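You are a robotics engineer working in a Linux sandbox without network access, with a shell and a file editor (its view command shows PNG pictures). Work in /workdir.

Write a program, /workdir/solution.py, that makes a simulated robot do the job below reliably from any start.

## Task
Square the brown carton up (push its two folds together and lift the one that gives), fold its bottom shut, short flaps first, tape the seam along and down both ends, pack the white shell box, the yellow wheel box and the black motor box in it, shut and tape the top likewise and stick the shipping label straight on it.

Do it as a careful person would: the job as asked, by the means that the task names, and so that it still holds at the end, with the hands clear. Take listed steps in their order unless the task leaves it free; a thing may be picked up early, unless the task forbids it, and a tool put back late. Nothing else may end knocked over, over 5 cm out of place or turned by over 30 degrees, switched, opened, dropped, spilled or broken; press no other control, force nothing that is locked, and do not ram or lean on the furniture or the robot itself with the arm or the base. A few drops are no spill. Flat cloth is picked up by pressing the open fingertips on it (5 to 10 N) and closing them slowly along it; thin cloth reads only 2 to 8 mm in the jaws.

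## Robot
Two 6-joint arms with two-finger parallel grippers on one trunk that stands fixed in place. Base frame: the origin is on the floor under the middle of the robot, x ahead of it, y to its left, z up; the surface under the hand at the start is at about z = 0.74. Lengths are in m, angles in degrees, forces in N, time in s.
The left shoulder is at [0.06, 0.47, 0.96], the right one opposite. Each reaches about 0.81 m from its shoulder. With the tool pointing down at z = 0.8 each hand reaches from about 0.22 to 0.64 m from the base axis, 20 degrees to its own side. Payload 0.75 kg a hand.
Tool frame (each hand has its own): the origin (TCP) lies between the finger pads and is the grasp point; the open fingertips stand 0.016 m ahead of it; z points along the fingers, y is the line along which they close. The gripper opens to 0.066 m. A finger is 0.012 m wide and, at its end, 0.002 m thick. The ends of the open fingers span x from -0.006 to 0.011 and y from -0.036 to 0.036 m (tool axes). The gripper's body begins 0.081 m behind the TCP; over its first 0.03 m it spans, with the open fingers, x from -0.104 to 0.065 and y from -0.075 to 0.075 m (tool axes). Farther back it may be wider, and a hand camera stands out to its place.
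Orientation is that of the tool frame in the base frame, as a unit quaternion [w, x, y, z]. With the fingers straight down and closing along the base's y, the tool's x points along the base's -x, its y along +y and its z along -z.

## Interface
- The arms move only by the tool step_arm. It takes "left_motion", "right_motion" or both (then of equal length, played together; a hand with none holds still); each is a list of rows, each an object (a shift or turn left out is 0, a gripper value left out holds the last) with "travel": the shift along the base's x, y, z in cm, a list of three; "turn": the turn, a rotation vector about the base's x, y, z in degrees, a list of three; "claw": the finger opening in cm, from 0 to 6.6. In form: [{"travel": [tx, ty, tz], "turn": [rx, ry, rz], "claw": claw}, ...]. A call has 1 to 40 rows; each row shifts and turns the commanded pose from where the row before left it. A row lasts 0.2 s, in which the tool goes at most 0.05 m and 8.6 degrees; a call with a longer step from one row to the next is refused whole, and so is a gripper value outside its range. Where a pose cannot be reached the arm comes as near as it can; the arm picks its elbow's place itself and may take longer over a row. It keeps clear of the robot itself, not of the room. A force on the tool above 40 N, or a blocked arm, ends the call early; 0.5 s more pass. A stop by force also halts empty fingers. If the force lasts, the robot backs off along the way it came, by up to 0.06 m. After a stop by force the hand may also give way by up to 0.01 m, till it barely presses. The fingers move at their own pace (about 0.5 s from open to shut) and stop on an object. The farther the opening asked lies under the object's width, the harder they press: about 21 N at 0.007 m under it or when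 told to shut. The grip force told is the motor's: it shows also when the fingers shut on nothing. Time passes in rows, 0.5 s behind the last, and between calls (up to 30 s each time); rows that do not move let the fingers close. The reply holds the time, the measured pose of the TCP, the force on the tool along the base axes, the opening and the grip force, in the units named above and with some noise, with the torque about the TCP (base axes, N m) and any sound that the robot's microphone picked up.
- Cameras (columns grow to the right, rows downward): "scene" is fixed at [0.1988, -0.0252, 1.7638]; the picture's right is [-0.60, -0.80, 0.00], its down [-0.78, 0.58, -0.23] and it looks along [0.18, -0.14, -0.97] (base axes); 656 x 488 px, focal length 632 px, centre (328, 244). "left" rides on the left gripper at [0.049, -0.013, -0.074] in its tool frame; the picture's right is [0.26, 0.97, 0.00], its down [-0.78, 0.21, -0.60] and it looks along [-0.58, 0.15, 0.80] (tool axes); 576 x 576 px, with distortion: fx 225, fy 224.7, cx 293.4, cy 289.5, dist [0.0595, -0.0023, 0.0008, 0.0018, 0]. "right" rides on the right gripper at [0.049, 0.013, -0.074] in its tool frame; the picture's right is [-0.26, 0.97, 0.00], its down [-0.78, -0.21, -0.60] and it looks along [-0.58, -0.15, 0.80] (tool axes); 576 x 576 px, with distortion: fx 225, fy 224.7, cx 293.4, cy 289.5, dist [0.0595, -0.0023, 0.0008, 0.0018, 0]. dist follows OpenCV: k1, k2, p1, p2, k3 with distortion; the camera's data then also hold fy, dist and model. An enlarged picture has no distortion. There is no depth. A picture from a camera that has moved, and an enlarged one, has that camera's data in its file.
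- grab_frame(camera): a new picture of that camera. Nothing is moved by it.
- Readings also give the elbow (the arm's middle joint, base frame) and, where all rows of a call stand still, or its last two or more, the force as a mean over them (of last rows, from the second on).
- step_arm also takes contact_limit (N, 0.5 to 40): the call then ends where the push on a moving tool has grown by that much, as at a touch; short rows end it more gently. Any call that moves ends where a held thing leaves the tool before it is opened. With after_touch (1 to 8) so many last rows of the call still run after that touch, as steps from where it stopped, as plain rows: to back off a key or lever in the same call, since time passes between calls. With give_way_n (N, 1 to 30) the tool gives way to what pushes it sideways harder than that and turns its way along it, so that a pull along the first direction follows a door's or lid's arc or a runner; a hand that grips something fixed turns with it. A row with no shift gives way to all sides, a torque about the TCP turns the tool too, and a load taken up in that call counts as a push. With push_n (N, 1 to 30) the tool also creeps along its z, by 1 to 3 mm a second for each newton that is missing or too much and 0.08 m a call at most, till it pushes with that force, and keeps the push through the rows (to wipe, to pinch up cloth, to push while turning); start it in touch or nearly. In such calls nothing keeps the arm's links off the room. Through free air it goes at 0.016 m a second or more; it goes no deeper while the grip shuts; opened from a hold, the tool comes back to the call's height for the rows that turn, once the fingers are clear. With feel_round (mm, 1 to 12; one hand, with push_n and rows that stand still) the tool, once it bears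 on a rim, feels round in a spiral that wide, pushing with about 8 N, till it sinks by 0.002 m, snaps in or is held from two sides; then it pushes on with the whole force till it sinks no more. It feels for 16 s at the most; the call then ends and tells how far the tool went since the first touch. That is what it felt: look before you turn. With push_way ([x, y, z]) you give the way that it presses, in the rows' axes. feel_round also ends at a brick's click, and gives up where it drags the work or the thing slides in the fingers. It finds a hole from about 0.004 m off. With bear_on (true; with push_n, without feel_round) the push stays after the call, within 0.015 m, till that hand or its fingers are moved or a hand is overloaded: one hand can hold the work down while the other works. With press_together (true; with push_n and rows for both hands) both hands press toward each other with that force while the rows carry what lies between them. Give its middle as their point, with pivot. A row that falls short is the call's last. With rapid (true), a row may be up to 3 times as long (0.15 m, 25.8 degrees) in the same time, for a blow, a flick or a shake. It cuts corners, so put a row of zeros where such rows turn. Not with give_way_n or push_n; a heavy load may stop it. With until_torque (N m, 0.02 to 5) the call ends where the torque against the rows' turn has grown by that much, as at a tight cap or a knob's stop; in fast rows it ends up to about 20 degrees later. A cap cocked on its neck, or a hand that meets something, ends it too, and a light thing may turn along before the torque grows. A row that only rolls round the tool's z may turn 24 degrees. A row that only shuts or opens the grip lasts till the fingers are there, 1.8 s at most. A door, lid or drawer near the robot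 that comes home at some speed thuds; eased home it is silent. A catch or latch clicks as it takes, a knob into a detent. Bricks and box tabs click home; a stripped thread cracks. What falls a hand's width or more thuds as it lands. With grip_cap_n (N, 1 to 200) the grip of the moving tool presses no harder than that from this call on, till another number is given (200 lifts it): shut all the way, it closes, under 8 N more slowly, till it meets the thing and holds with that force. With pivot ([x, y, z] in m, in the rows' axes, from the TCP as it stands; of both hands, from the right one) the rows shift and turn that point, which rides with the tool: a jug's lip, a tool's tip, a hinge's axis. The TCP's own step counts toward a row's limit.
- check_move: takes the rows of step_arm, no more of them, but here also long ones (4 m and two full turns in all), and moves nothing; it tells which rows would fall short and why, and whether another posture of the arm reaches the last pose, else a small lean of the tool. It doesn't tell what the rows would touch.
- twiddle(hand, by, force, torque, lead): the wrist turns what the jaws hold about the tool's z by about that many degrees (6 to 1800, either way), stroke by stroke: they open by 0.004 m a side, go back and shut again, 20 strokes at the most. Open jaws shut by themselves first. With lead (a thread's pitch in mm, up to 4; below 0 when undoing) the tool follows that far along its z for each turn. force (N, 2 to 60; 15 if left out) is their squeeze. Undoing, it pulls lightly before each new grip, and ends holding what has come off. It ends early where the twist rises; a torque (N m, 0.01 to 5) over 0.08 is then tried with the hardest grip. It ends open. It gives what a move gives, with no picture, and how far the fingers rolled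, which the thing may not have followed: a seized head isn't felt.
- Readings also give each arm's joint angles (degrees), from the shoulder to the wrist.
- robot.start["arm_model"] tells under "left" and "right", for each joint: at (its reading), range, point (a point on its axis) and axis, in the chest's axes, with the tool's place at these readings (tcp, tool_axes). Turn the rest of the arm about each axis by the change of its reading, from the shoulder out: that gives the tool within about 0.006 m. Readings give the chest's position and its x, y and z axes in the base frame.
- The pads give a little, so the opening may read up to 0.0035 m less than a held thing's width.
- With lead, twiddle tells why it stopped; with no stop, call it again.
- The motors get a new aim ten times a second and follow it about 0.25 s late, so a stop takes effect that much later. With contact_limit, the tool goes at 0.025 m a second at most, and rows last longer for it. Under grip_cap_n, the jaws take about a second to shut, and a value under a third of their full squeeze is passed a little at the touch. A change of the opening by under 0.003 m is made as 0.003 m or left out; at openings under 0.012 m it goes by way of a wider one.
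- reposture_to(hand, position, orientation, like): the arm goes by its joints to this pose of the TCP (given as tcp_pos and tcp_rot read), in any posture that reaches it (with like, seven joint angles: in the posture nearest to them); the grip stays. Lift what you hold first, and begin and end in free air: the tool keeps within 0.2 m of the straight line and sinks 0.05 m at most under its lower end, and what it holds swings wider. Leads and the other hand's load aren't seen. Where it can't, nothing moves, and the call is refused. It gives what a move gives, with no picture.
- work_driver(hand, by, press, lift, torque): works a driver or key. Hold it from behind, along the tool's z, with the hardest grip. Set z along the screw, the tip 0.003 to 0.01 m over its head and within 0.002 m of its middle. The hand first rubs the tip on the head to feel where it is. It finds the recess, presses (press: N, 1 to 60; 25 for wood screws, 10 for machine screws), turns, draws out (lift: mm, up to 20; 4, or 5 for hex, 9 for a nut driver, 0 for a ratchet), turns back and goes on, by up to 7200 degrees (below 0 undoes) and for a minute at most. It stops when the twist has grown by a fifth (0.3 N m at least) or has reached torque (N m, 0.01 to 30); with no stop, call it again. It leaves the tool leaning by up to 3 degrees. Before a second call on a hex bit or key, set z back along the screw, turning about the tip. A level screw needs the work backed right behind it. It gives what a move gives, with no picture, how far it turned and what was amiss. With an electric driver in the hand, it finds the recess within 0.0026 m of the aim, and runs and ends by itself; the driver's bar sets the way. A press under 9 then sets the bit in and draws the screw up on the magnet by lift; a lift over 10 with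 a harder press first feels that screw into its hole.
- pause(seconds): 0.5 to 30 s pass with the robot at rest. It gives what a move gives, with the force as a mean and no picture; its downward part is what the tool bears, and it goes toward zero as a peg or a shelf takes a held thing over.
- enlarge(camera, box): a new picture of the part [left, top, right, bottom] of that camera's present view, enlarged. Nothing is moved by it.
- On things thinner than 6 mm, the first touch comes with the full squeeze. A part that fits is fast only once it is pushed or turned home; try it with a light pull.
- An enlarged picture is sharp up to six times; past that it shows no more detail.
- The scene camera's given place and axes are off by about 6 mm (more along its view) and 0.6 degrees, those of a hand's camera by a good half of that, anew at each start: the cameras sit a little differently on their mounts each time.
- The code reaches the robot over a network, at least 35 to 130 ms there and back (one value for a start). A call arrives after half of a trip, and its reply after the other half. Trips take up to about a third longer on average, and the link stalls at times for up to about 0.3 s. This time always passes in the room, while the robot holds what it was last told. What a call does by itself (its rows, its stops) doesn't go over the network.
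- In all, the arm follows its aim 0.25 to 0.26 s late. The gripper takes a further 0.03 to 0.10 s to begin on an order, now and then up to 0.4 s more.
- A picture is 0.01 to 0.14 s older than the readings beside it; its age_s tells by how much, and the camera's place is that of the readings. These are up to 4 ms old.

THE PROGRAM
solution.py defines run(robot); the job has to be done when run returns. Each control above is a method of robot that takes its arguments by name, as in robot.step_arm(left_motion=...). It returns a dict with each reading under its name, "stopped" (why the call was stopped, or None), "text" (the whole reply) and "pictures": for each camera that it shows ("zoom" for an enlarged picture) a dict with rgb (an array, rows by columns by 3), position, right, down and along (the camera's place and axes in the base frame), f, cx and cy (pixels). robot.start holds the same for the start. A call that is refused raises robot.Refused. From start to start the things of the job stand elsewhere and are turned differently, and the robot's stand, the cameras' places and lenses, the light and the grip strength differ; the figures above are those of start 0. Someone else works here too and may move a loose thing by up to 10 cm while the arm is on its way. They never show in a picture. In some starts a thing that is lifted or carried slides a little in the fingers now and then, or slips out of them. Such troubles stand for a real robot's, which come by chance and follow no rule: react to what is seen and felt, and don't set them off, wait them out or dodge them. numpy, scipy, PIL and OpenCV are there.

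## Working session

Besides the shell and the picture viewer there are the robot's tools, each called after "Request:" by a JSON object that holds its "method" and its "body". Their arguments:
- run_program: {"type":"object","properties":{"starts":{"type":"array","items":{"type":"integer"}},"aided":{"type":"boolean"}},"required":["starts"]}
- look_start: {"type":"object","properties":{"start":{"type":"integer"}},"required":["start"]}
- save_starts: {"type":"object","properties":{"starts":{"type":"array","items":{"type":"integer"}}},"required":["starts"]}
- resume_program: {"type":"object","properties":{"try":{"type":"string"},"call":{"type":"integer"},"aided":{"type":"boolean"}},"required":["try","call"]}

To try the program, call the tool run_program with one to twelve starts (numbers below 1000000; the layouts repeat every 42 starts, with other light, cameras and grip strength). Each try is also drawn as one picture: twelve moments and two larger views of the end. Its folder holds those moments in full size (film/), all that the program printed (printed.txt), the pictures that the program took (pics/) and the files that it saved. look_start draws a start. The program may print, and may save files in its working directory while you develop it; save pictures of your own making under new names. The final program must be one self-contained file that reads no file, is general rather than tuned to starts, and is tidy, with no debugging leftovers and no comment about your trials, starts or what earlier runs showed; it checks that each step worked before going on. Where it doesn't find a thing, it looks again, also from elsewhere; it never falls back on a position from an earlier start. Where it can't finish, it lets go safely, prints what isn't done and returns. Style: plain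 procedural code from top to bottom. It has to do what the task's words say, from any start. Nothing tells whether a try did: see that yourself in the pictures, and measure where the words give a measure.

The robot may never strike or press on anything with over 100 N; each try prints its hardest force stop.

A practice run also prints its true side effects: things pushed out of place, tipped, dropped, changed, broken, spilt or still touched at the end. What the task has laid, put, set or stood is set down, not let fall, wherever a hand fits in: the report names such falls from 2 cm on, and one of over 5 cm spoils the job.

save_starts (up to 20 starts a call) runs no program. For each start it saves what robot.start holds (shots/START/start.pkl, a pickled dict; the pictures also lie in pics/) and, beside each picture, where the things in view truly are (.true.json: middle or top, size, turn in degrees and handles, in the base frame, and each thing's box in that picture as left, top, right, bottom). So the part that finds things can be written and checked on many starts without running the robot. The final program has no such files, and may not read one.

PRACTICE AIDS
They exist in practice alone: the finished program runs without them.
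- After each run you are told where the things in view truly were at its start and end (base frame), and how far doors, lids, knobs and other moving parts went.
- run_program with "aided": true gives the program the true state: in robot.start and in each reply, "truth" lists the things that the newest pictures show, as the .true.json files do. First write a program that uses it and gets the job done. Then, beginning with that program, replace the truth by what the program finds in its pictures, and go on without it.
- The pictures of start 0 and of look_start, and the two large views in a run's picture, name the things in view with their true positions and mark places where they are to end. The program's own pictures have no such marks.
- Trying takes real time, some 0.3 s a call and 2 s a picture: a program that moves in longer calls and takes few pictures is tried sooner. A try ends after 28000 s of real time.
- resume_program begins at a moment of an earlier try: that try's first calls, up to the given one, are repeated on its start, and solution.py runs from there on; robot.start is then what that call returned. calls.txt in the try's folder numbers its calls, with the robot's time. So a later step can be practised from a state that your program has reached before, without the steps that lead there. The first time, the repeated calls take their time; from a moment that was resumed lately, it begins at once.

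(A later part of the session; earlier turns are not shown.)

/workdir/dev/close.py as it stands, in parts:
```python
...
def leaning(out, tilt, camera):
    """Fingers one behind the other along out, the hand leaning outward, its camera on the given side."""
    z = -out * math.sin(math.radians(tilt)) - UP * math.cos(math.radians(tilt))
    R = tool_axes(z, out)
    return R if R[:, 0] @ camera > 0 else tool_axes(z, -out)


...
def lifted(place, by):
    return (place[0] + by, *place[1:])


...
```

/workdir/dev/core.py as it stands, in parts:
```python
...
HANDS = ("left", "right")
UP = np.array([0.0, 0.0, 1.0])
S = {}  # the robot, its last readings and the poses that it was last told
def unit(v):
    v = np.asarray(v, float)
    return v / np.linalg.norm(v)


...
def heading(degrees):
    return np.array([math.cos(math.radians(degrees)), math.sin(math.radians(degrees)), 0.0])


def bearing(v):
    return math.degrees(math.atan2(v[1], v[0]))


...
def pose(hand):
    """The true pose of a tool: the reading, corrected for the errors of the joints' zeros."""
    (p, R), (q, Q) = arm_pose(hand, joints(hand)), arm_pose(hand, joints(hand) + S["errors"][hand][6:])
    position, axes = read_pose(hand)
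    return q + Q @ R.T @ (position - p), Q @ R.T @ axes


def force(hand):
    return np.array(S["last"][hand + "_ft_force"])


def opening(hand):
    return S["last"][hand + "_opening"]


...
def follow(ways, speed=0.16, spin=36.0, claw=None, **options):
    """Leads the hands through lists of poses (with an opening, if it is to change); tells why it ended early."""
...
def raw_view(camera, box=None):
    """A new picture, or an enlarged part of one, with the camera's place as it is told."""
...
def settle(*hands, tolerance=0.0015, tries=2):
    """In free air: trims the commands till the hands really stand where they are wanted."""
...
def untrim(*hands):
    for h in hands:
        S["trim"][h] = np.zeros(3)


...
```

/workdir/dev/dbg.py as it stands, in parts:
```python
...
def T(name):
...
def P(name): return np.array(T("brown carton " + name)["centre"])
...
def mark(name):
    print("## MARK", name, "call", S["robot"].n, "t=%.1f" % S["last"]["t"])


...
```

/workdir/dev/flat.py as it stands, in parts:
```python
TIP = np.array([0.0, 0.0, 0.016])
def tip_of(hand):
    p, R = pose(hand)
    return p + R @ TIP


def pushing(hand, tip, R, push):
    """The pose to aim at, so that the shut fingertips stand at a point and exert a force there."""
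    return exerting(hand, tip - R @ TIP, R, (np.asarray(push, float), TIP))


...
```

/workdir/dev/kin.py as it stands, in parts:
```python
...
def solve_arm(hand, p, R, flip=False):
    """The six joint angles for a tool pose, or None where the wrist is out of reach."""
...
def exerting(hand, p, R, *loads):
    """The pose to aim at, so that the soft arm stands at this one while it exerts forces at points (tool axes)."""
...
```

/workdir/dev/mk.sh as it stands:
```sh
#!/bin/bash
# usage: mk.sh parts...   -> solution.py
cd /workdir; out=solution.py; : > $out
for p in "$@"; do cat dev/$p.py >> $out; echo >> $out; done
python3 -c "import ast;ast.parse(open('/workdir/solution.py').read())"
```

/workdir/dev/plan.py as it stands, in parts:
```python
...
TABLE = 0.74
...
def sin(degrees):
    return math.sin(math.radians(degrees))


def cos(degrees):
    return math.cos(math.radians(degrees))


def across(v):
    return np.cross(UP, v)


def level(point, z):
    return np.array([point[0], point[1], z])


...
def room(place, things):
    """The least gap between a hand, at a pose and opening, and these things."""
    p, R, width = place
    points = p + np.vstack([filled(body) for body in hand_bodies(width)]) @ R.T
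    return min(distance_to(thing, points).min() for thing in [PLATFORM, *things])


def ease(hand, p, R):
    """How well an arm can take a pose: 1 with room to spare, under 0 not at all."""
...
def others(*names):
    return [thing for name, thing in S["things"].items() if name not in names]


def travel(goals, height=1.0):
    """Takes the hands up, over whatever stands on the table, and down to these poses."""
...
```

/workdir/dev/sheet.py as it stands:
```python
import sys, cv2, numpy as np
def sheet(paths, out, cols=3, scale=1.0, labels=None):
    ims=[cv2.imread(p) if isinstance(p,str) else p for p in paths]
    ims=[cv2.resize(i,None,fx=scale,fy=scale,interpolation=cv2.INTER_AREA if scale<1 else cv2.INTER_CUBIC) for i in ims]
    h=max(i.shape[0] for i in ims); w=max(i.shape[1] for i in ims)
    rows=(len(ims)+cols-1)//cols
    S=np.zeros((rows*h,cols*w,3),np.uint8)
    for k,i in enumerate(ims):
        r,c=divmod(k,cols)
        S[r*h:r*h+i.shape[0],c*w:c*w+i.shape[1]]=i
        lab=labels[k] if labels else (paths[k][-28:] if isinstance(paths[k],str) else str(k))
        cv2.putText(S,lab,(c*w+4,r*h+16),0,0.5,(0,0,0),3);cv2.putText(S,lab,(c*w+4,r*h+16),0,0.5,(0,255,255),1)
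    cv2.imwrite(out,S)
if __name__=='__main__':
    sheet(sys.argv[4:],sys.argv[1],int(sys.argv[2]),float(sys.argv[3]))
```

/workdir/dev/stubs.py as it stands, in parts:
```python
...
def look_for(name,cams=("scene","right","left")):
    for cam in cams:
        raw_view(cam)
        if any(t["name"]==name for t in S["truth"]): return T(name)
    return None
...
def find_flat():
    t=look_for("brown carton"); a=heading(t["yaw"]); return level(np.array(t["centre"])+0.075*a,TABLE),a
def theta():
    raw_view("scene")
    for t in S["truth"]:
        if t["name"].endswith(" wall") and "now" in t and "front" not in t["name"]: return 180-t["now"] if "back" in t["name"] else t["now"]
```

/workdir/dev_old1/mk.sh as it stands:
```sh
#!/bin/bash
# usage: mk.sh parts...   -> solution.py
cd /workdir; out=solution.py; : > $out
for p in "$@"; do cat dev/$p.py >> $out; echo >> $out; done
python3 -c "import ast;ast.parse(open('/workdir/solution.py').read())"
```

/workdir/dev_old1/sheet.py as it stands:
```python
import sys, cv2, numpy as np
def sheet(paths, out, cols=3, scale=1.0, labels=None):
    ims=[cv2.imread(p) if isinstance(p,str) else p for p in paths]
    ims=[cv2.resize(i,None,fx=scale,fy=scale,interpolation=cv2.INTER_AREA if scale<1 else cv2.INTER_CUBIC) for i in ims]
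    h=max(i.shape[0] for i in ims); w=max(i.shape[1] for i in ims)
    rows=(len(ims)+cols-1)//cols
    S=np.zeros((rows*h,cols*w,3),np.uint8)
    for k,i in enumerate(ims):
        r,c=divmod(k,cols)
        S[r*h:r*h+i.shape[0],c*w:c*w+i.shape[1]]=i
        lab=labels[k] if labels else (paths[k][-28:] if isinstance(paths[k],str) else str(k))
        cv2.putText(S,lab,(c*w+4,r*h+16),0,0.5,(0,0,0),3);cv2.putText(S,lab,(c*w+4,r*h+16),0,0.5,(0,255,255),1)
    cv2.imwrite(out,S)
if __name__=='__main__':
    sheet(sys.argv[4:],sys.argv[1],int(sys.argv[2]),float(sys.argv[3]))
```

```bash
cd /workdir; cat dev/cal.py dev/gundbg.py dev/x_tape.py dev/tools.py dev/v.sh
```

```text
def finger_outlines(hand):
    """Corner points of both fingers, as they stand now."""
    p, R = pose(hand)
    outlines = []
    for side in (1, -1):
        corners = [[x * half, side * (opening(hand) / 2 + out), 0.018 - back] for x in (1, -1)
                   for back, half, outs in ((0, 0.009, (-0.002, 0.004)), (0.06, 0.029, (-0.002, 0.026)),
                                            (0.085, 0.029, (-0.002, 0.026))) for out in outs]
        outlines.append(p + np.array(corners) @ R.T)
    return outlines


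def free_of(pic, outlines):
    """Mask of the pixels that none of these convex bodies hides."""
    mask = np.full(pic["rgb"].shape[:2], 255, np.uint8)
    for corners in outlines:
        shares = np.linspace(0, 1, 9)[:, None, None, None]
        points = (corners[:, None] * shares + corners[None] * (1 - shares)).reshape(-1, 3)
        offset = points - pic["position"]
        points = points[offset @ pic["along"] > 0.3 * np.linalg.norm(offset, axis=1)]
        if len(points) > 2:
            cv2.fillConvexPoly(mask, cv2.convexHull(np.round(project(pic, points)).astype(np.int32)), 0)
    return mask


def landmarks(pic, mask):
    """Unit rays to the picture's corner-like spots, and their descriptions."""
    height, width = mask.shape
    axes = np.array([pic["right"], pic["down"], pic["along"]])
    border = rays(pic, [[0, pic["cy"]], [width, pic["cy"]], [pic["cx"], 0], [pic["cx"], height]]) @ axes.T
    border = 1.08 * border[:, :2] / (np.linalg.norm(border, axis=1) + 1)[:, None]
    step = 1 / (3.2 * pic["f"])

    def directions(u, v):
        return np.stack([2 * u, 2 * v, 1 - u * u - v * v], -1) / (1 + u * u + v * v)[..., None] @ axes

    grid = np.meshgrid(np.arange(border[0, 0], border[1, 0], step), np.arange(border[2, 1], border[3, 1], step))
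    source = (project(pic, pic["position"] + directions(*grid)) - 0.5).astype(np.float32)
    grey = cv2.remap(cv2.cvtColor(pic["rgb"], cv2.COLOR_RGB2GRAY), source, None, cv2.INTER_CUBIC,
                     borderMode=cv2.BORDER_REPLICATE)
    allowed = cv2.erode(cv2.remap(mask, source, None, cv2.INTER_NEAREST), np.ones((11, 11), np.uint8))
    spots, descriptions = cv2.SIFT_create(1500, contrastThreshold=0.015, enable_precise_upscale=True) \
        .detectAndCompute(grey, allowed)
    if len(spots) < 2:
        return np.zeros((0, 3)), np.zeros((0, 128), np.float32)
    at = np.array([spot.pt for spot in spots]) * step + [border[0, 0], border[2, 1]]
    return directions(at[:, 0], at[:, 1]), np.sqrt(descriptions / descriptions.sum(1, keepdims=True))


def ray_gap(a, b, base):
    """The angle by which two rays, from places that lie base apart, miss each other."""
    across = np.sum(np.cross(base, a) ** 2 + np.cross(base, b) ** 2, axis=-1)
    return np.degrees(np.sum(np.cross(a, b) * base, axis=-1) / np.sqrt(across + 1e-12))


def pair_up(views):
    """Landmarks that two views share: the views' numbers and both rays."""
    pairs = []
    for i, one in enumerate(views):
        for j, two in enumerate(views[:i]):
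            base = two["pic"]["position"] - one["pic"]["position"]
            if np.linalg.norm(base) < 0.03 or min(len(one["rays"]), len(two["rays"])) < 2:
                continue
            distance = np.sqrt(np.maximum(2 - 2 * one["looks"] @ two["looks"].T, 0))
            best = distance.argmin(1)
            nearest = np.partition(distance, 1, axis=1)
            a, b = one["rays"], two["rays"][best]
            keep = (nearest[:, 0] < 0.8 * nearest[:, 1]) & (distance.argmin(0)[best] == np.arange(len(best)))
            keep &= (np.abs(ray_gap(a, b, base)) < 10) & ((a - b) @ unit(base) > -0.15)
            pairs += [(i, j, *both) for both in zip(a[keep], b[keep])]
    return [np.array(column) for column in zip(*pairs)]


def camera_error(view, errors):
    """The true place of a view's camera, and the turn from its told axes to the true ones."""
    position, mount = view["pic"]["position"], errors[view["camera"]]
    if view["camera"] == "scene":
        return position + mount[:3], from_rotvec(mount[3:6])
    (p, R), (q, Q) = arm_pose(view["camera"], view["joints"]), arm_pose(view["camera"], view["joints"] + mount[6:])
    return q + Q @ (R.T @ (position - p) + mount[:3]), Q @ from_rotvec(mount[3:6]) @ R.T


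def fit_errors(views):
    """How far the joints' zeros and the cameras' mounts are off, from landmarks seen in several views."""
    first, second, a, b = pair_up(views)
    mount, arm = [0.002] * 3 + [0.25] * 3, [2.0, 1.5, 1.5, 3.0, 3.0, 3.0]
    spread = np.array((mount + arm) * 2 + [0.006] * 3 + [0.5] * 3 + ([0.0005] * 3 + [0.08] * 3) * len(views))

    def errors(x):
        return dict(zip(HANDS + ("scene",), np.split((x * spread)[:30], [12, 24])))

    def cameras(x):
        found = [camera_error(view, errors(x)) for view in views]
        own = (x * spread)[30:].reshape(-1, 6)
        return np.array([c[0] for c in found]) + own[:, :3], from_rotvec(own[:, 3:]) @ np.array([c[1] for c in found])

    def gaps(x):
        places, turns = cameras(x)
        return ray_gap(np.einsum("nij,nj->ni", turns[first], a), np.einsum("nij,nj->ni", turns[second], b),
                       places[second] - places[first])

    x = np.zeros(len(spread))
    for tolerance in (4, 3, 2, 1.4, 1, 0.7, 0.5, 0.35, 0.25, 0.18, 0.15, 0.15, 0.15):
        free = 30 if tolerance > 0.3 else len(x)
        gap = gaps(x)
        slopes = np.column_stack([(gaps(x + 1e-3 * e) - gap) / 1e-3 for e in np.eye(len(x))[:free]])
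        weight = 1 / (1 + (gap / tolerance) ** 2) ** 2 / tolerance ** 2
        firmness = slopes.T @ (slopes * weight[:, None]) + np.eye(free)
        x[:free] -= np.linalg.solve(firmness, slopes.T @ (weight * gap) + x[:free])
    doubt = dict(zip(HANDS + ("scene",), np.split(np.sqrt(np.diag(np.linalg.inv(firmness)))[:30] * spread[:30], [12, 24])))

    return errors(x), doubt


LOOKOUTS = [(0.33, -0.20, 1.05, 30, 10, 0), (0.30, -0.16, 1.15, 5, 40, -35), (0.40, -0.15, 1.0, 30, 35, 40),
            (0.44, -0.30, 0.98, 70, 50, 10), (0.30, -0.36, 1.02, 20, 30, -60), (0.40, -0.2, 1.05, 100, 10, 60),
            (0.47, -0.2, 1.2, 40, 45, 0), (0.25, -0.25, 0.98, -10, 20, -30), (0.28, -0.5, 1.12, 0, 10, 0)]


def calibrate():
    """Looks at the table from many sides, and learns from that how far the arms' readings are off."""
    views = []
    for x, y, z, toward, tilt, roll in LOOKOUTS:
        goals = {"right": (np.array([x, y, z]), slant(toward, tilt, roll)),
                 "left": (np.array([x, -y, z]), slant(-toward, tilt, -roll))}
        follow({hand: swing_way(hand, S["aim"][hand], goal) for hand, goal in goals.items()}, speed=0.22, spin=42)
        for hand in HANDS:
            views.append(raw_view(hand))
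            views[-1]["mask"] = free_of(views[-1]["pic"], finger_outlines(hand))
    views.append(raw_view("scene"))
    middle = project(views[-1]["pic"], [0.42, 0, TABLE])
    corner = np.clip(middle - [164, 122], 0, [328, 244])
    views.append(raw_view("scene", [*corner, *(corner + [328, 244])]))
    for view in views:
        view["rays"], view["looks"] = landmarks(view["pic"], view.setdefault("mask", free_of(view["pic"], [])))
    S["errors"], doubt = fit_errors(views)
    return views, doubt
def gun_lying():
    t=T("red tape gun")
    if t is None: return np.array([0.298,-0.428,0.769])+SHIFT,heading(7)
    return np.array(t["handles"][0]),heading(t["yaw"])
def gun_truth():
    """roller centre and axes u, v, w from the truth (assumes v along the closing direction)"""
    t=T("red tape gun"); p,R=pose("right")
    c=np.array(t["centre"]); h=np.array(t["handles"][0])
    d=unit(c-h); w=unit(np.cross(d,-R[:,1]))
    u=rot(w,-10.7)@d; v=np.cross(w,u)
    return h+0.2354*u-0.033*v, np.column_stack([u,v,w])
def gun_fix():
    r,G=gun_truth(); p,R=pose("right"); S["gun"]=(R.T@(r-p),R.T@G,R.T@(T("red tape gun")["handles"][0]+0.115*G[:,0]+0.015*G[:,1]-p))
def gs(tag):
    if not see("red tape gun"): print(tag,"gun not seen"); return
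    t=T("red tape gun"); p,R=pose("right"); r,G=gun_truth(); u=R.T@G[:,0]
    print("%-9s"%tag,"roller",r,"h@tool",(R.T@(np.array(t["handles"][0])-p)*1000).round().astype(int),"pry %.1f piv %.1f"%(math.degrees(math.asin(u[1])),math.degrees(math.asin(u[2]))),
      "e",(miss("right")*1000).round().astype(int),"F",force("right").round().astype(int),"o=%.4f"%opening("right"),"%.0f"%S["last"]["right_gripper_force"],joints("right").round().astype(int))
def gunpose(rim,X,x,h,phi,push=(0,0),y=0.0,lean=0.0,side=0.0):
    Y=np.cross(UP,X); u=-(sd(phi)*X+cd(phi)*UP); r,G,com=S["gun"]
    R=rot(np.cross(u,Y),lean)@np.column_stack([u,np.cross(-Y,u),-Y])@G.T
    return exerting("right",rim+x*X+h*UP+y*Y-R@r,R,(4.5*UP,com),(push[0]*X+push[1]*UP+side*Y,r))
def gl(tag):
    if not see("red tape gun"): print(tag,"gun not seen"); return
    t=T("red tape gun"); p,R=pose("right"); r,G=gun_truth(); u=R.T@G[:,0]
    m,X,Y,th=tube(); L=np.column_stack([X,Y,UP]); d=(r-m-S.get("rimz",0.917)*UP)@L; est=(p+R@S["gun"][0]-m-S.get("rimz",0.917)*UP)@L
    print("%-8s"%tag,"roll",(d*1000).round().astype(int),"est",(est*1000).round().astype(int),"phi %.0f"%math.degrees(math.atan2(-G[:,0]@X,-G[:,0]@UP)),"pry %.1f piv %.1f"%(math.degrees(math.asin(u[1])),math.degrees(math.asin(u[2]))),"lean %.1f"%math.degrees(math.asin(G[:,0]@Y)),"steer %.1f"%math.degrees(math.asin(G[:,1]@Y)),
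      "F",(force("right")@L).round().astype(int),"m=%.3f,%.3f %.0f"%(m[0],m[1],bearing(X)))
RESUME=192
def body():
    picture("scene")
    m,X,Y,th=tube(); rim=m+0.917*UP; brg=bearing(X)
    def roller():
        p,R=pose("right"); return p+R@S["gun"][0]
    def plumb():
        p,R=pose("right"); r,G,com=S["gun"]
        lean=math.degrees(math.asin((R@G[:,0])@Y)); Q=rot(G[:,1],lean)
        if abs((R@Q@G[:,0])@Y)>abs((R@G[:,0])@Y): Q=Q.T
        if (Q@G)[2,0]<math.sin(math.radians(46.1)): S["gun"]=(Q@r,Q@G,Q@com)
    def roll(x,h,phi,a,F,tag="",quiet=False,fix=(),y=0.0,top=False):
        P=gunpose(rim,X,x,h,phi,(-F*sd(a),-F*cd(a)),y=y)
        go("right",*P,speed=0.06)
        for i in range(2):
            e=roller()-(rim+x*X+h*UP+y*Y); e=sum((d*(d@e) for d in fix),np.zeros(3))
            if np.linalg.norm(e)<0.004: break
            S["trim"]["right"]=S["trim"]["right"]-0.8*e; go("right",*P,speed=0.06)
        if top:
            plumb(); S["trim"]["right"]=S["trim"]["right"]-0.7*Y*((roller()-rim)@Y-y)
        if not quiet: gl(tag or "%.0f,%.0f"%(1000*x,1000*h))
    RL=slant(brg-52,44)
    tip=rim+0.015*X+0.052*Y+0.003*UP-0.016*RL[:,2]
    follow({"left":[(tip+0.03*UP+0.04*Y,RL,0.004),(tip+0.02*UP,RL),(tip,RL)]}); go("left",*exerting("left",tip,RL,(-12*UP,np.array([0,0,0.016])))); st("l on"); gl("l on")
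    roll(-0.104,0.014,-32,0,8,top=True,y=0.001)
    roll(-0.112,0.013,-35,0,7,top=True,y=0.001)
    for x,h in ((-0.119,0.008),(-0.122,0.002),(-0.124,-0.004),(-0.126,-0.01)):
        roll(x,h,-40,0,4,y=0.001)
        if (roller()-rim)[2]<-0.002: break
    roll(-0.123,-0.008,-60,-90,1.5,fix=(UP,Y),y=0.002)
    roll(-0.123,-0.008,-60,-90,4,fix=(Y,),y=0.003)
    roll(-0.123,-0.01,-60,-90,6,fix=(Y,),y=0.003)
    for h in (-0.025,-0.045): roll(-0.123,h,-60,-90,6,fix=(Y,),y=0.003)
    mark("down"); zoom_at("scene",rim-0.02*X,0.3)
    roll(-0.135,-0.06,-60,0,0)
    roll(-0.138,-0.08,-60,0,0)
    for phi in (-45,-30,-15): roll(-0.14,-0.08,phi,0,0)
    mark("tipped"); 
    untrim("right"); roll(-0.17,-0.04,-24,0,0,quiet=True); roll(-0.17,0.06,-24,0,0,quiet=True); roll(-0.1,0.1,0,0,0,y=-0.12); zoom_at("scene",rim-0.02*X,0.3)
    untrim("left"); follow({"left":[(tip+0.06*UP+0.03*Y,RL)]})
    swing({"left":(rim-0.2*X+0.04*Y+0.02*UP,slant(brg-15,50),0.066)}); picture("left"); st("end")
import sys, json, glob, pickle, os
sys.path.insert(0,'/workdir/dev')
from core import *
from sheet import sheet
np.set_printoptions(precision=4, suppress=True, linewidth=200)
def load(path):
    d=json.load(open(path.replace('.png','.json')))
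    pic={k:(np.array(v) if isinstance(v,list) else v) for k,v in d.items()}
    pic['rgb']=cv2.imread(path)[...,::-1].copy()
    return pic
def ortho(pic,x0,x1,y0,y1,z,res=0.001,grid=0.0):
    # up = +x, left = +y
    xs=np.arange(x1,x0,-res); ys=np.arange(y1,y0,-res)
    P=np.stack(np.broadcast_arrays(xs[:,None],ys[None,:],z),-1)
    uv=project(pic,P).astype(np.float32)
    im=cv2.remap(np.ascontiguousarray(pic['rgb'][...,::-1]),uv[...,0]-0.5,uv[...,1]-0.5,cv2.INTER_LINEAR)
    if grid:
        o=im.copy()
        for x in np.arange(np.ceil(x0/grid)*grid,x1,grid):
            r=int(round((x1-x)/res)); cv2.line(o,(0,r),(im.shape[1],r),(255,0,0),1); cv2.putText(im,'%.2f'%x,(2,r-2),0,0.35,(0,0,0),1);cv2.putText(o,'%.2f'%x,(2,r-2),0,0.35,(0,0,0),1)
        for y in np.arange(np.ceil(y0/grid)*grid,y1,grid):
            c=int(round((y1-y)/res)); cv2.line(o,(c,0),(c,im.shape[0]),(255,0,0),1); cv2.putText(im,'%.2f'%y,(c+2,10),0,0.35,(0,0,0),1);cv2.putText(o,'%.2f'%y,(c+2,10),0,0.35,(0,0,0),1)
        im=cv2.addWeighted(im,0.7,o,0.3,0)
    return im
def truth(s):
    T={}
    for c in ['scene','left','right']:
        for t in json.load(open(f'/workdir/shots/{s}/pics/000_{c}.true.json'))['things']: T[t['name']]=t
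    return T
def start(s): return pickle.load(open(f'/workdir/shots/{s}/start.pkl','rb'))
#!/bin/bash
# v.sh RUN cols scale  sel...   sel: -N = Nth picture from the end of pics/, fNN = film frame
cd /workdir; d=$(ls -d runs/$1_*); cols=$2; sc=$3; shift 3; fs=()
for s in "$@"; do
 if [[ $s == f* ]]; then fs+=($(ls $d/film/${s:1}_*.png)); elif [[ $s == -* ]]; then fs+=($(ls $d/pics/*.png | sort -V | tail -n ${s:1} | head -1)); else fs+=($(ls $d/pics/$s*.png)); fi
done
python3 dev/sheet.py dev/out/a.png $cols $sc "${fs[@]}"
```

```bash
cd /workdir; cat > dev/x.py <<'EOF'
RESUME=80
def body():
    m,a=find_flat(); print(m,bearing(a)); b=across(a)
    out={"left":-a,"right":a}
    fold={h:m+0.186*out[h]-0.01*b for h in HANDS}
    R={}
    for h in HANDS:
        c=[leaning(out[h],38,s*b) for s in (1,-1)]
        for Q in c: print(h,solve_arm(h,fold[h]-Q@TIP,Q),ease(h,fold[h]-Q@TIP,Q),room((fold[h]+0.015*out[h]-Q@TIP,Q,0),others()))
        R[h]=max(c,key=lambda Q:ease(h,fold[h]-Q@TIP,Q))
    print(travel({h:(fold[h]+0.015*out[h]+0.02*UP-R[h]@TIP,R[h],0.0) for h in HANDS}))
    follow({h:[pushing(h,fold[h]+0.015*out[h]-0.002*UP,R[h],-5*UP)] for h in HANDS},speed=0.06)
    z={h:tip_of(h)[2] for h in HANDS}; print("table",z,force("left"),force("right")); mark("touch")
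    for dz in (0.0065,0.004,0.009):
        m,a=find_flat(); fold={h:level(m+0.186*out[h]-0.01*b,z[h]) for h in HANDS}; untrim(*HANDS)
        follow({"left":[pushing("left",fold["left"]+0.005*out["left"],R["left"],-4*UP)],"right":[pushing("right",fold["right"]+0.012*a+dz*UP,R["right"],0*UP)]}); settle("right",tolerance=0.0007,tries=3)
        print("dz",dz,"got %.4f"%(tip_of("right")[2]-z["right"]))
        for F,up in ((3,0),(8,0.002),(14,0.005),(20,0.009),(26,0.013),(32,0.015)):
            follow({"left":[pushing("left",fold["left"]+0.003*out["left"],R["left"],F*a-6*UP)],"right":[pushing("right",fold["right"]-0.003*a+(dz+up)*UP,R["right"],-F*a+0.5*UP)]},speed=0.05)
            th=theta(); print("  F",F,"th",th,"gap %.4f"%np.linalg.norm(tip_of("right")-tip_of("left")),"z %.4f %.4f"%(tip_of("left")[2]-z["left"],tip_of("right")[2]-z["right"]),force("left").round(),force("right").round(),S["last"]["stopped"] or "")
            if th and th>4.5: break
        if th and th>4.5: mark("popped"); break
        follow({"left":[pushing("left",fold["left"]+0.01*out["left"],R["left"],-3*UP)],"right":[pushing("right",fold["right"]+0.01*a+(dz+0.004)*UP,R["right"],0*UP)]},speed=0.06)
EOF
bash dev/mk.sh core kin plan close cal boxes flat dbg stubs x
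```

```text
(no output)
```

Request:
{"method": "resume_program", "body": {"try": "063_start2", "call": 80, "aided": true}}

```text
start 2: the program ran to its end; ended at 181 s after 18 calls; force stops 0; side effects: parcel is still touched; parcel right is still touched; parcel back is still touched; parcel left is still touched; sold shell is still touched; sold wheels is still touched; picture: runs/064_start2/film.png
truly, at the start (base frame, m): brown carton middle [0.361, -0.221, 0.742], turned -95.0 degrees; white shell box middle [0.459, -0.053, 0.774], turned -176.0 degrees; brown carton inside top [0.317, -0.217, 0.818], turned -95.0 degrees; yellow wheel box middle [0.319, -0.005, 0.755], turned -122.0 degrees; black motor box middle [0.43, 0.104, 0.758], turned 174.0 degrees; shipping label middle [0.535, 0.117, 0.815], turned -91.0 degrees; brown carton back top flap middle [0.435, -0.379, 0.751], turned to 0.0 degrees (shut 90.0, open 0.0); brown carton back wall middle [0.347, -0.37, 0.751], turned to 178.0 degrees (shut 90.0, open 0.0); brown carton back bottom flap middle [0.259, -0.362, 0.751], turned to 0.0 degrees (shut 90.0, open 0.0); brown carton front top flap middle [0.45, -0.23, 0.742], turned to 0.0 degrees (shut 90.0, open 0.0); brown carton left top flap middle [0.449, -0.194, 0.748], turned to 0.0 degrees (shut 90.0, open 0.0); red tape gun middle [0.439, -0.599, 0.769], turned 7.0 degrees; brown carton left wall middle [0.365, -0.186, 0.748], turned to 2.0 degrees (shut 90.0, open 0.0); brown carton left bottom flap middle [0.28, -0.178, 0.748], turned to 0.0 degrees (shut 90.0, open 0.0); label feeder middle [0.573, 0.116, 0.777], turned -91.0 degrees; brown carton front bottom flap middle [0.273, -0.213, 0.742], turned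 to 0.0 degrees (shut 90.0, open 0.0)
truly, at the end (base frame, m): brown carton middle [0.373, -0.117, 0.742], turned -95.0 degrees; white shell box middle [0.064, 0.262, 0.867], turned 1.0 degrees; brown carton inside top [0.329, -0.114, 0.819], turned -95.0 degrees; yellow wheel box middle [0.106, 0.173, 0.848], turned 1.0 degrees; black motor box middle [-0.03, 0.162, 0.851], turned -3.0 degrees; shipping label middle [0.535, 0.117, 0.815], turned -91.0 degrees; brown carton left wall middle [0.376, -0.082, 0.754], turned to 5.9 degrees (shut 90.0, open 0.0); brown carton right wall middle [0.358, -0.302, 0.749], turned to 5.9 degrees (shut 90.0, open 0.0); brown carton left bottom flap middle [0.292, -0.075, 0.754], turned to 0.0 degrees (shut 90.0, open 0.0); brown carton back wall middle [0.361, -0.266, 0.761], turned to 174.1 degrees (shut 90.0, open 0.0); brown carton left top flap middle [0.461, -0.089, 0.754], turned to 0.0 degrees (shut 90.0, open 0.0); brown carton right top flap middle [0.442, -0.309, 0.749], turned to -0.0 degrees (shut 90.0, open 0.0); brown carton front bottom flap middle [0.285, -0.11, 0.743], turned to 0.1 degrees (shut 90.0, open 0.0); brown carton back bottom flap middle [0.272, -0.258, 0.761], turned to 0.0 degrees (shut 90.0, open 0.0); brown carton back top flap middle [0.449, -0.274, 0.761], turned to 0.0 degrees (shut 90.0, open 0.0); brown carton front top flap middle [0.462, -0.125, 0.742], turned to 0.2 degrees (shut 90.0, open 0.0)
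truly, parts that move: brown carton back top flap turns from 90 (shut) to 0 (open) degrees: 0 at the start, 0 to 0 on the way, 0 at the end; brown carton back wall turns from 90 (shut) to 0 (open) degrees: 178 at the start, 174.1 to 178 on the way, 174.1 at the end; brown carton back bottom flap turns from 90 (shut) to 0 (open) degrees: 0 at the start, 0 to 0 on the way, 0 at the end; brown carton front top flap turns from 90 (shut) to 0 (open) degrees: 0 at the start, 0 to 0.2 on the way, 0.2 at the end; brown carton left top flap turns from 90 (shut) to 0 (open) degrees: 0 at the start, 0 to 0 on the way, 0 at the end; brown carton left wall turns from 90 (shut) to 0 (open) degrees: 2 at the start, 2 to 5.9 on the way, 5.9 at the end; brown carton left bottom flap turns from 90 (shut) to 0 (open) degrees: 0 at the start, 0 to 0 on the way, 0 at the end; brown carton front bottom flap turns from 90 (shut) to 0 (open) degrees: 0 at the start, 0 to 0.1 on the way, 0.1 at the end
restored 063 call 80
[ 0.361 -0.198  0.74 ] -95.0
left [ 47.567  47.076  87.648  59.524  31.743 174.055] -0.27030860427971676 0.09023813640986067
left [47.567 47.076 87.648 59.524 31.743 -5.945] 1.0 0.11980066177011484
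right [ -9.563  27.232 137.797  67.766  41.53  112.855] 1.0 0.016462938931681645
right [ -9.563  27.232 137.797  67.766  41.53  -67.145] 1.0 0.016462938931681645
None
table {'left': np.float64(0.7423551068576185), 'right': np.float64(0.7408992798838996)} [-11.5  17.   19.9] [-10.4  -4.7  22.9]
## MARK touch call 85 t=173.6
dz 0.0065 got 0.0057
  F 3 th 2.0 gap 0.3730 z 0.0000 0.0057 [-6. 10.  9.] [ 4. -1. -3.] 
  F 8 th 2.0 gap 0.3669 z 0.0014 0.0081 [-3.  8. -0.] [ 2. -4. -6.] 
  F 14 th 4.1 gap 0.3659 z 0.0027 0.0126 [-2. 14.  0.] [  4. -10.  -6.] 
  F 20 th 5.9 gap 0.3651 z 0.0038 0.0174 [-3. 18.  0.] [  2. -15.  -5.] 
## MARK popped call 98 t=181.3
## END call 98
```

```bash
cd /workdir
cat > dev/x.py <<'EOF'
RESUME=80
def body():
    m,a=find_flat(); b=across(a); W=0.02
    out={"left":-a,"right":a}
    fold={h:m+0.186*out[h]-0.01*b for h in HANDS}
    cam={h:max((b,-b),key=lambda c:ease(h,fold[h],leaning(out[h],38,c))+0.1*(c@b)*(1 if h=="left" else -1)) for h in HANDS}
    R={h:leaning(out[h],38,cam[h]) for h in HANDS}
    def outer(R): return np.array([0,np.sign(R[:,1]@a)*W/2,0.016])
    def right(tip,R,push): return exerting("right",tip-R@outer(R),R,(np.asarray(push,float),outer(R)))
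    def rtip():
        p,Q=pose("right"); return p+Q@outer(Q)
    print(travel({"left":(*pushing("left",fold["left"]-0.015*a+0.02*UP,R["left"],0*UP),0.0),"right":(*right(fold["right"]+0.015*a+0.02*UP,R["right"],0*UP),W)}))
    follow({"left":[pushing("left",fold["left"]-0.015*a-0.002*UP,R["left"],-5*UP)],"right":[right(fold["right"]+0.015*a-0.002*UP,R["right"],-5*UP)]},speed=0.06)
    z={"left":tip_of("left")[2],"right":rtip()[2]}; print("table",z)
    fold={h:level(fold[h],z[h]) for h in HANDS}; untrim(*HANDS); dz=0.0065
    follow({"left":[pushing("left",fold["left"]-0.005*a,R["left"],-4*UP)],"right":[right(fold["right"]+0.012*a+dz*UP,R["right"],0*UP)]}); settle("right",tolerance=0.0007,tries=3)
    hinge=fold["right"]-0.153*a+0.001*UP
    def rep(tag):
        th=theta(); c=T("brown carton"); d=rtip()-hinge
        print(tag,"th",th,"tilt",c["tilt"],"c",c["centre"],c["yaw"],"gap %.4f"%np.linalg.norm(rtip()-tip_of("left")),"r %.4f ang %.1f"%(math.hypot(d@a,d[2]),math.degrees(math.atan2(d[2],d@a))),"zl %.4f"%(tip_of("left")[2]-z["left"]),force("left").round(),force("right").round(),"%.4f"%opening("right"),S["last"]["stopped"] or "")
    def arc(th,F,down,tilt=38):
        tip=hinge+0.15*(cos(th)*a+sin(th)*UP)-np.interp(th,[5,30,90],[0,0.008,0.012])*(cos(th)*a+sin(th)*UP)
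        return right(tip,leaning(a,tilt,cam["right"]),-F*a-down*UP)
    for th,F,down in ((2,3,0),(3,8,0),(5,14,0),(8,20,0),(13,20,1),(20,14,2),(30,9,2),(45,6,2),(60,5,3),(75,4,3),(90,4,4),(100,4,6)):
        follow({"left":[pushing("left",fold["left"]-0.003*a,R["left"],F*a-6*UP)],"right":[arc(th,F,down)]},speed=0.08); rep("%d"%th)
    mark("100")
    follow({"right":[arc(102,3,10,30)]})
    follow({"left":[pushing("left",fold["left"]-0.03*a+0.01*UP,R["left"],0*UP),pushing("left",fold["left"]-0.16*a+0.08*UP,R["left"],0*UP)]}); rep("alone")
    for th,F,down,tilt in ((112,2,8,26),(124,1,7,22),(137,0,7,18)):
        follow({"right":[arc(th,F,down,tilt)]},speed=0.08); rep("%d"%th)
    follow({"right":[arc(th,0,0,20) for th in (125,110,95,88)]+[lifted(arc(88,0,0,20),0.04*UP+0.02*a)]},speed=0.1); rep("free")
EOF
bash dev/mk.sh core kin plan close cal boxes flat dbg stubs x
```

```text
(no output)
```

Request:
{"method": "resume_program", "body": {"try": "063_start2", "call": 80, "aided": true}}

```text
start 2: the program crashed; ended at 164 s after 3 calls; force stops 0; side effects: sold shell is still touched; sold wheels is still touched; sold motor is still touched; picture: runs/065_start2/film.png
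truly, at the start (base frame, m): brown carton middle [0.361, -0.221, 0.742], turned -95.0 degrees; white shell box middle [0.459, -0.053, 0.774], turned -176.0 degrees; brown carton inside top [0.317, -0.217, 0.818], turned -95.0 degrees; yellow wheel box middle [0.319, -0.005, 0.755], turned -122.0 degrees; black motor box middle [0.43, 0.104, 0.758], turned 174.0 degrees; shipping label middle [0.535, 0.117, 0.815], turned -91.0 degrees; brown carton back top flap middle [0.435, -0.379, 0.751], turned to 0.0 degrees (shut 90.0, open 0.0); brown carton back wall middle [0.347, -0.37, 0.751], turned to 178.0 degrees (shut 90.0, open 0.0); brown carton back bottom flap middle [0.259, -0.362, 0.751], turned to 0.0 degrees (shut 90.0, open 0.0); brown carton front top flap middle [0.45, -0.23, 0.742], turned to 0.0 degrees (shut 90.0, open 0.0); brown carton left top flap middle [0.449, -0.194, 0.748], turned to 0.0 degrees (shut 90.0, open 0.0); red tape gun middle [0.439, -0.599, 0.769], turned 7.0 degrees; brown carton left wall middle [0.365, -0.186, 0.748], turned to 2.0 degrees (shut 90.0, open 0.0); brown carton left bottom flap middle [0.28, -0.178, 0.748], turned to 0.0 degrees (shut 90.0, open 0.0); label feeder middle [0.573, 0.116, 0.777], turned -91.0 degrees; brown carton front bottom flap middle [0.273, -0.213, 0.742], turned to 0.0 degrees (shut 90.0, open 0.0)
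truly, at the end (base frame, m): white shell box middle [0.064, 0.262, 0.867], turned 1.0 degrees; brown carton inside top [0.329, -0.119, 0.818], turned -95.0 degrees; yellow wheel box middle [0.106, 0.173, 0.848], turned 1.0 degrees; shipping label middle [0.535, 0.117, 0.815], turned -91.0 degrees; red tote middle [0.425, 0.37, 0.754], turned -90.0 degrees; brown carton right bottom flap middle [0.271, -0.299, 0.744], turned to -0.0 degrees (shut 90.0, open 0.0); brown carton back wall middle [0.359, -0.273, 0.751], turned to 178.0 degrees (shut 90.0, open 0.0); brown carton back bottom flap middle [0.27, -0.264, 0.751], turned to 0.0 degrees (shut 90.0, open 0.0); purple step gauge middle [0.31, 0.609, 0.756], turned -87.0 degrees; clear wheel tube middle [0.443, 0.562, 0.766], turned -92.0 degrees; brown carton back top flap middle [0.447, -0.281, 0.751], turned to 0.0 degrees (shut 90.0, open 0.0); red tape gun middle [0.439, -0.599, 0.769], turned 7.0 degrees; blue cleaner bottle middle [0.452, 0.622, 0.778], turned -87.0 degrees; green battery tin middle [0.375, 0.656, 0.759], turned -95.0 degrees; yellow oil bottle middle [0.445, 0.68, 0.781], turned -93.0 degrees
truly, parts that move: brown carton back top flap turns from 90 (shut) to 0 (open) degrees: 0 at the start, 0 to 0 on the way, 0 at the end; brown carton back wall turns from 90 (shut) to 0 (open) degrees: 178 at the start, 178 to 178 on the way, 178 at the end; brown carton back bottom flap turns from 90 (shut) to 0 (open) degrees: 0 at the start, 0 to 0 on the way, 0 at the end; brown carton front top flap turns from 90 (shut) to 0 (open) degrees: 0 at the start, 0 to 0 on the way, 0 at the end; brown carton left top flap turns from 90 (shut) to 0 (open) degrees: 0 at the start, 0 to 0 on the way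, 0 at the end; brown carton left wall turns from 90 (shut) to 0 (open) degrees: 2 at the start, 2 to 2 on the way, 2 at the end; brown carton left bottom flap turns from 90 (shut) to 0 (open) degrees: 0 at the start, 0 to 0 on the way, 0 at the end; brown carton front bottom flap turns from 90 (shut) to 0 (open) degrees: 0 at the start, 0 to 0 on the way, 0 at the end
restored 064 call 81
## END call 83
Traceback (most recent call last):
  File "solution.py", line 866, in run
    body()
    ~~~~^^
  File "solution.py", line 944, in body
    m,a=find_flat(); b=across(a); W=0.02
        ~~~~~~~~~^^
  File "solution.py", line 936, in find_flat
    t=look_for("brown carton"); a=heading(t["yaw"]); return level(np.array(t["centre"])+0.075*a,TABLE),a
                                          ~^^^^^^^
TypeError: 'NoneType' object is not subscriptable
```

```bash
cd /workdir; cat runs/064_start2/calls.txt | head -8; cat runs/065_start2/calls.txt | tail -4; tail -n 5 runs/064_start2/calls.txt; ls runs/065_start2/pics | tail; bash dev/v.sh 065 3 0.7 -3 -2 -1
```

```text
1 4.8 s step_arm
2 5.8 s step_arm
3 6.6 s step_arm
4 7.5 s reposture_to
5 8.4 s reposture_to
6 8.6 s grab_frame
7 8.7 s grab_frame
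8 8.8 s grab_frame
80 163.5 s grab_frame
81 163.7 s grab_frame
82 163.8 s grab_frame
83 164.0 s grab_frame
94 179.3 s grab_frame
95 180.3 s step_arm
96 180.4 s grab_frame
97 181.3 s step_arm
98 181.4 s grab_frame
104_scene.json
104_scene.png
105_scene.json
105_scene.png
106_right.json
106_right.png
107_left.json
107_left.png
```

View /workdir/dev/out/a.png

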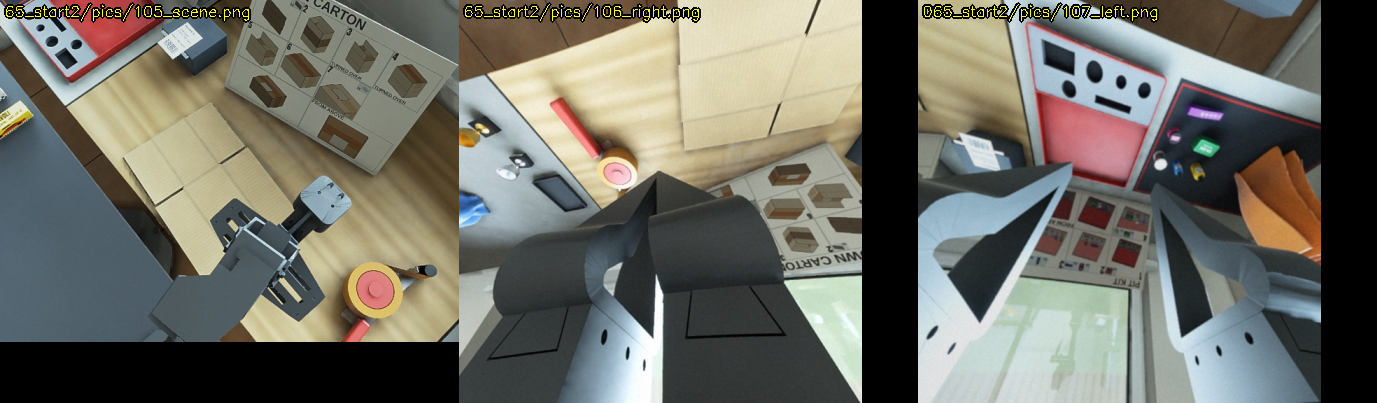

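```bash
cd /workdir; python3 - <<'EOF'
s=open('dev/stubs.py').read()
s=s.replace('''    t=look_for("brown carton"); a=heading(t["yaw"]); return level(np.array(t["centre"])+0.075*a,TABLE),a
''','''    for cam in ("scene","right","left"):
        raw_view(cam); names=[t["name"] for t in S["truth"]]
        if "brown carton" in names:
            t=T("brown carton"); a=heading(t["yaw"]); return level(np.array(t["centre"])+0.075*a,TABLE),a
        if "brown carton left wall" in names and "brown carton back wall" in names:
            l,k=P("left wall"),P("back wall"); a=unit(level(k-l,0)); return level(l+0.11*a,TABLE),a
''')
open('dev/stubs.py','w').write(s)
s=open('dev/x.py').read()
s=s.replace('''th=theta(); c=T("brown carton"); d=rtip()-hinge''','''th=theta(); c=T("brown carton") or dict(tilt=0,centre=0,yaw=0); d=rtip()-hinge''')
open('dev/x.py','w').write(s)
EOF
bash dev/mk.sh core kin plan close cal boxes flat dbg stubs x
```

```text
(no output)
```

Request:
{"method": "resume_program", "body": {"try": "063_start2", "call": 80, "aided": true}}

```text
start 2: the program crashed; ended at 164 s after 3 calls; force stops 0; side effects: sold shell is still touched; sold wheels is still touched; sold motor is still touched; picture: runs/066_start2/film.png
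truly, at the start (base frame, m): brown carton middle [0.361, -0.221, 0.742], turned -95.0 degrees; white shell box middle [0.459, -0.053, 0.774], turned -176.0 degrees; brown carton inside top [0.317, -0.217, 0.818], turned -95.0 degrees; yellow wheel box middle [0.319, -0.005, 0.755], turned -122.0 degrees; black motor box middle [0.43, 0.104, 0.758], turned 174.0 degrees; shipping label middle [0.535, 0.117, 0.815], turned -91.0 degrees; brown carton back top flap middle [0.435, -0.379, 0.751], turned to 0.0 degrees (shut 90.0, open 0.0); brown carton back wall middle [0.347, -0.37, 0.751], turned to 178.0 degrees (shut 90.0, open 0.0); brown carton back bottom flap middle [0.259, -0.362, 0.751], turned to 0.0 degrees (shut 90.0, open 0.0); brown carton front top flap middle [0.45, -0.23, 0.742], turned to 0.0 degrees (shut 90.0, open 0.0); brown carton left top flap middle [0.449, -0.194, 0.748], turned to 0.0 degrees (shut 90.0, open 0.0); red tape gun middle [0.439, -0.599, 0.769], turned 7.0 degrees; brown carton left wall middle [0.365, -0.186, 0.748], turned to 2.0 degrees (shut 90.0, open 0.0); brown carton left bottom flap middle [0.28, -0.178, 0.748], turned to 0.0 degrees (shut 90.0, open 0.0); label feeder middle [0.573, 0.116, 0.777], turned -91.0 degrees; brown carton front bottom flap middle [0.273, -0.213, 0.742], turned to 0.0 degrees (shut 90.0, open 0.0)
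truly, at the end (base frame, m): white shell box middle [0.064, 0.262, 0.867], turned 1.0 degrees; brown carton inside top [0.329, -0.119, 0.818], turned -95.0 degrees; yellow wheel box middle [0.106, 0.173, 0.848], turned 1.0 degrees; shipping label middle [0.535, 0.117, 0.815], turned -91.0 degrees; red tote middle [0.425, 0.37, 0.754], turned -90.0 degrees; brown carton right bottom flap middle [0.271, -0.299, 0.744], turned to -0.0 degrees (shut 90.0, open 0.0); brown carton back wall middle [0.359, -0.273, 0.751], turned to 178.0 degrees (shut 90.0, open 0.0); brown carton back bottom flap middle [0.27, -0.264, 0.751], turned to 0.0 degrees (shut 90.0, open 0.0); purple step gauge middle [0.31, 0.609, 0.756], turned -87.0 degrees; clear wheel tube middle [0.443, 0.562, 0.766], turned -92.0 degrees; brown carton back top flap middle [0.447, -0.281, 0.751], turned to 0.0 degrees (shut 90.0, open 0.0); red tape gun middle [0.439, -0.599, 0.769], turned 7.0 degrees; blue cleaner bottle middle [0.452, 0.622, 0.778], turned -87.0 degrees; green battery tin middle [0.375, 0.656, 0.759], turned -95.0 degrees; yellow oil bottle middle [0.445, 0.68, 0.781], turned -93.0 degrees
truly, parts that move: brown carton back top flap turns from 90 (shut) to 0 (open) degrees: 0 at the start, 0 to 0 on the way, 0 at the end; brown carton back wall turns from 90 (shut) to 0 (open) degrees: 178 at the start, 178 to 178 on the way, 178 at the end; brown carton back bottom flap turns from 90 (shut) to 0 (open) degrees: 0 at the start, 0 to 0 on the way, 0 at the end; brown carton front top flap turns from 90 (shut) to 0 (open) degrees: 0 at the start, 0 to 0 on the way, 0 at the end; brown carton left top flap turns from 90 (shut) to 0 (open) degrees: 0 at the start, 0 to 0 on the way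, 0 at the end; brown carton left wall turns from 90 (shut) to 0 (open) degrees: 2 at the start, 2 to 2 on the way, 2 at the end; brown carton left bottom flap turns from 90 (shut) to 0 (open) degrees: 0 at the start, 0 to 0 on the way, 0 at the end; brown carton front bottom flap turns from 90 (shut) to 0 (open) degrees: 0 at the start, 0 to 0 on the way, 0 at the end
restored 064 call 81
## END call 83
Traceback (most recent call last):
  File "solution.py", line 866, in run
    body()
    ~~~~^^
  File "solution.py", line 949, in body
    m,a=find_flat(); b=across(a); W=0.02
    ^^^
TypeError: cannot unpack non-iterable NoneType object
```

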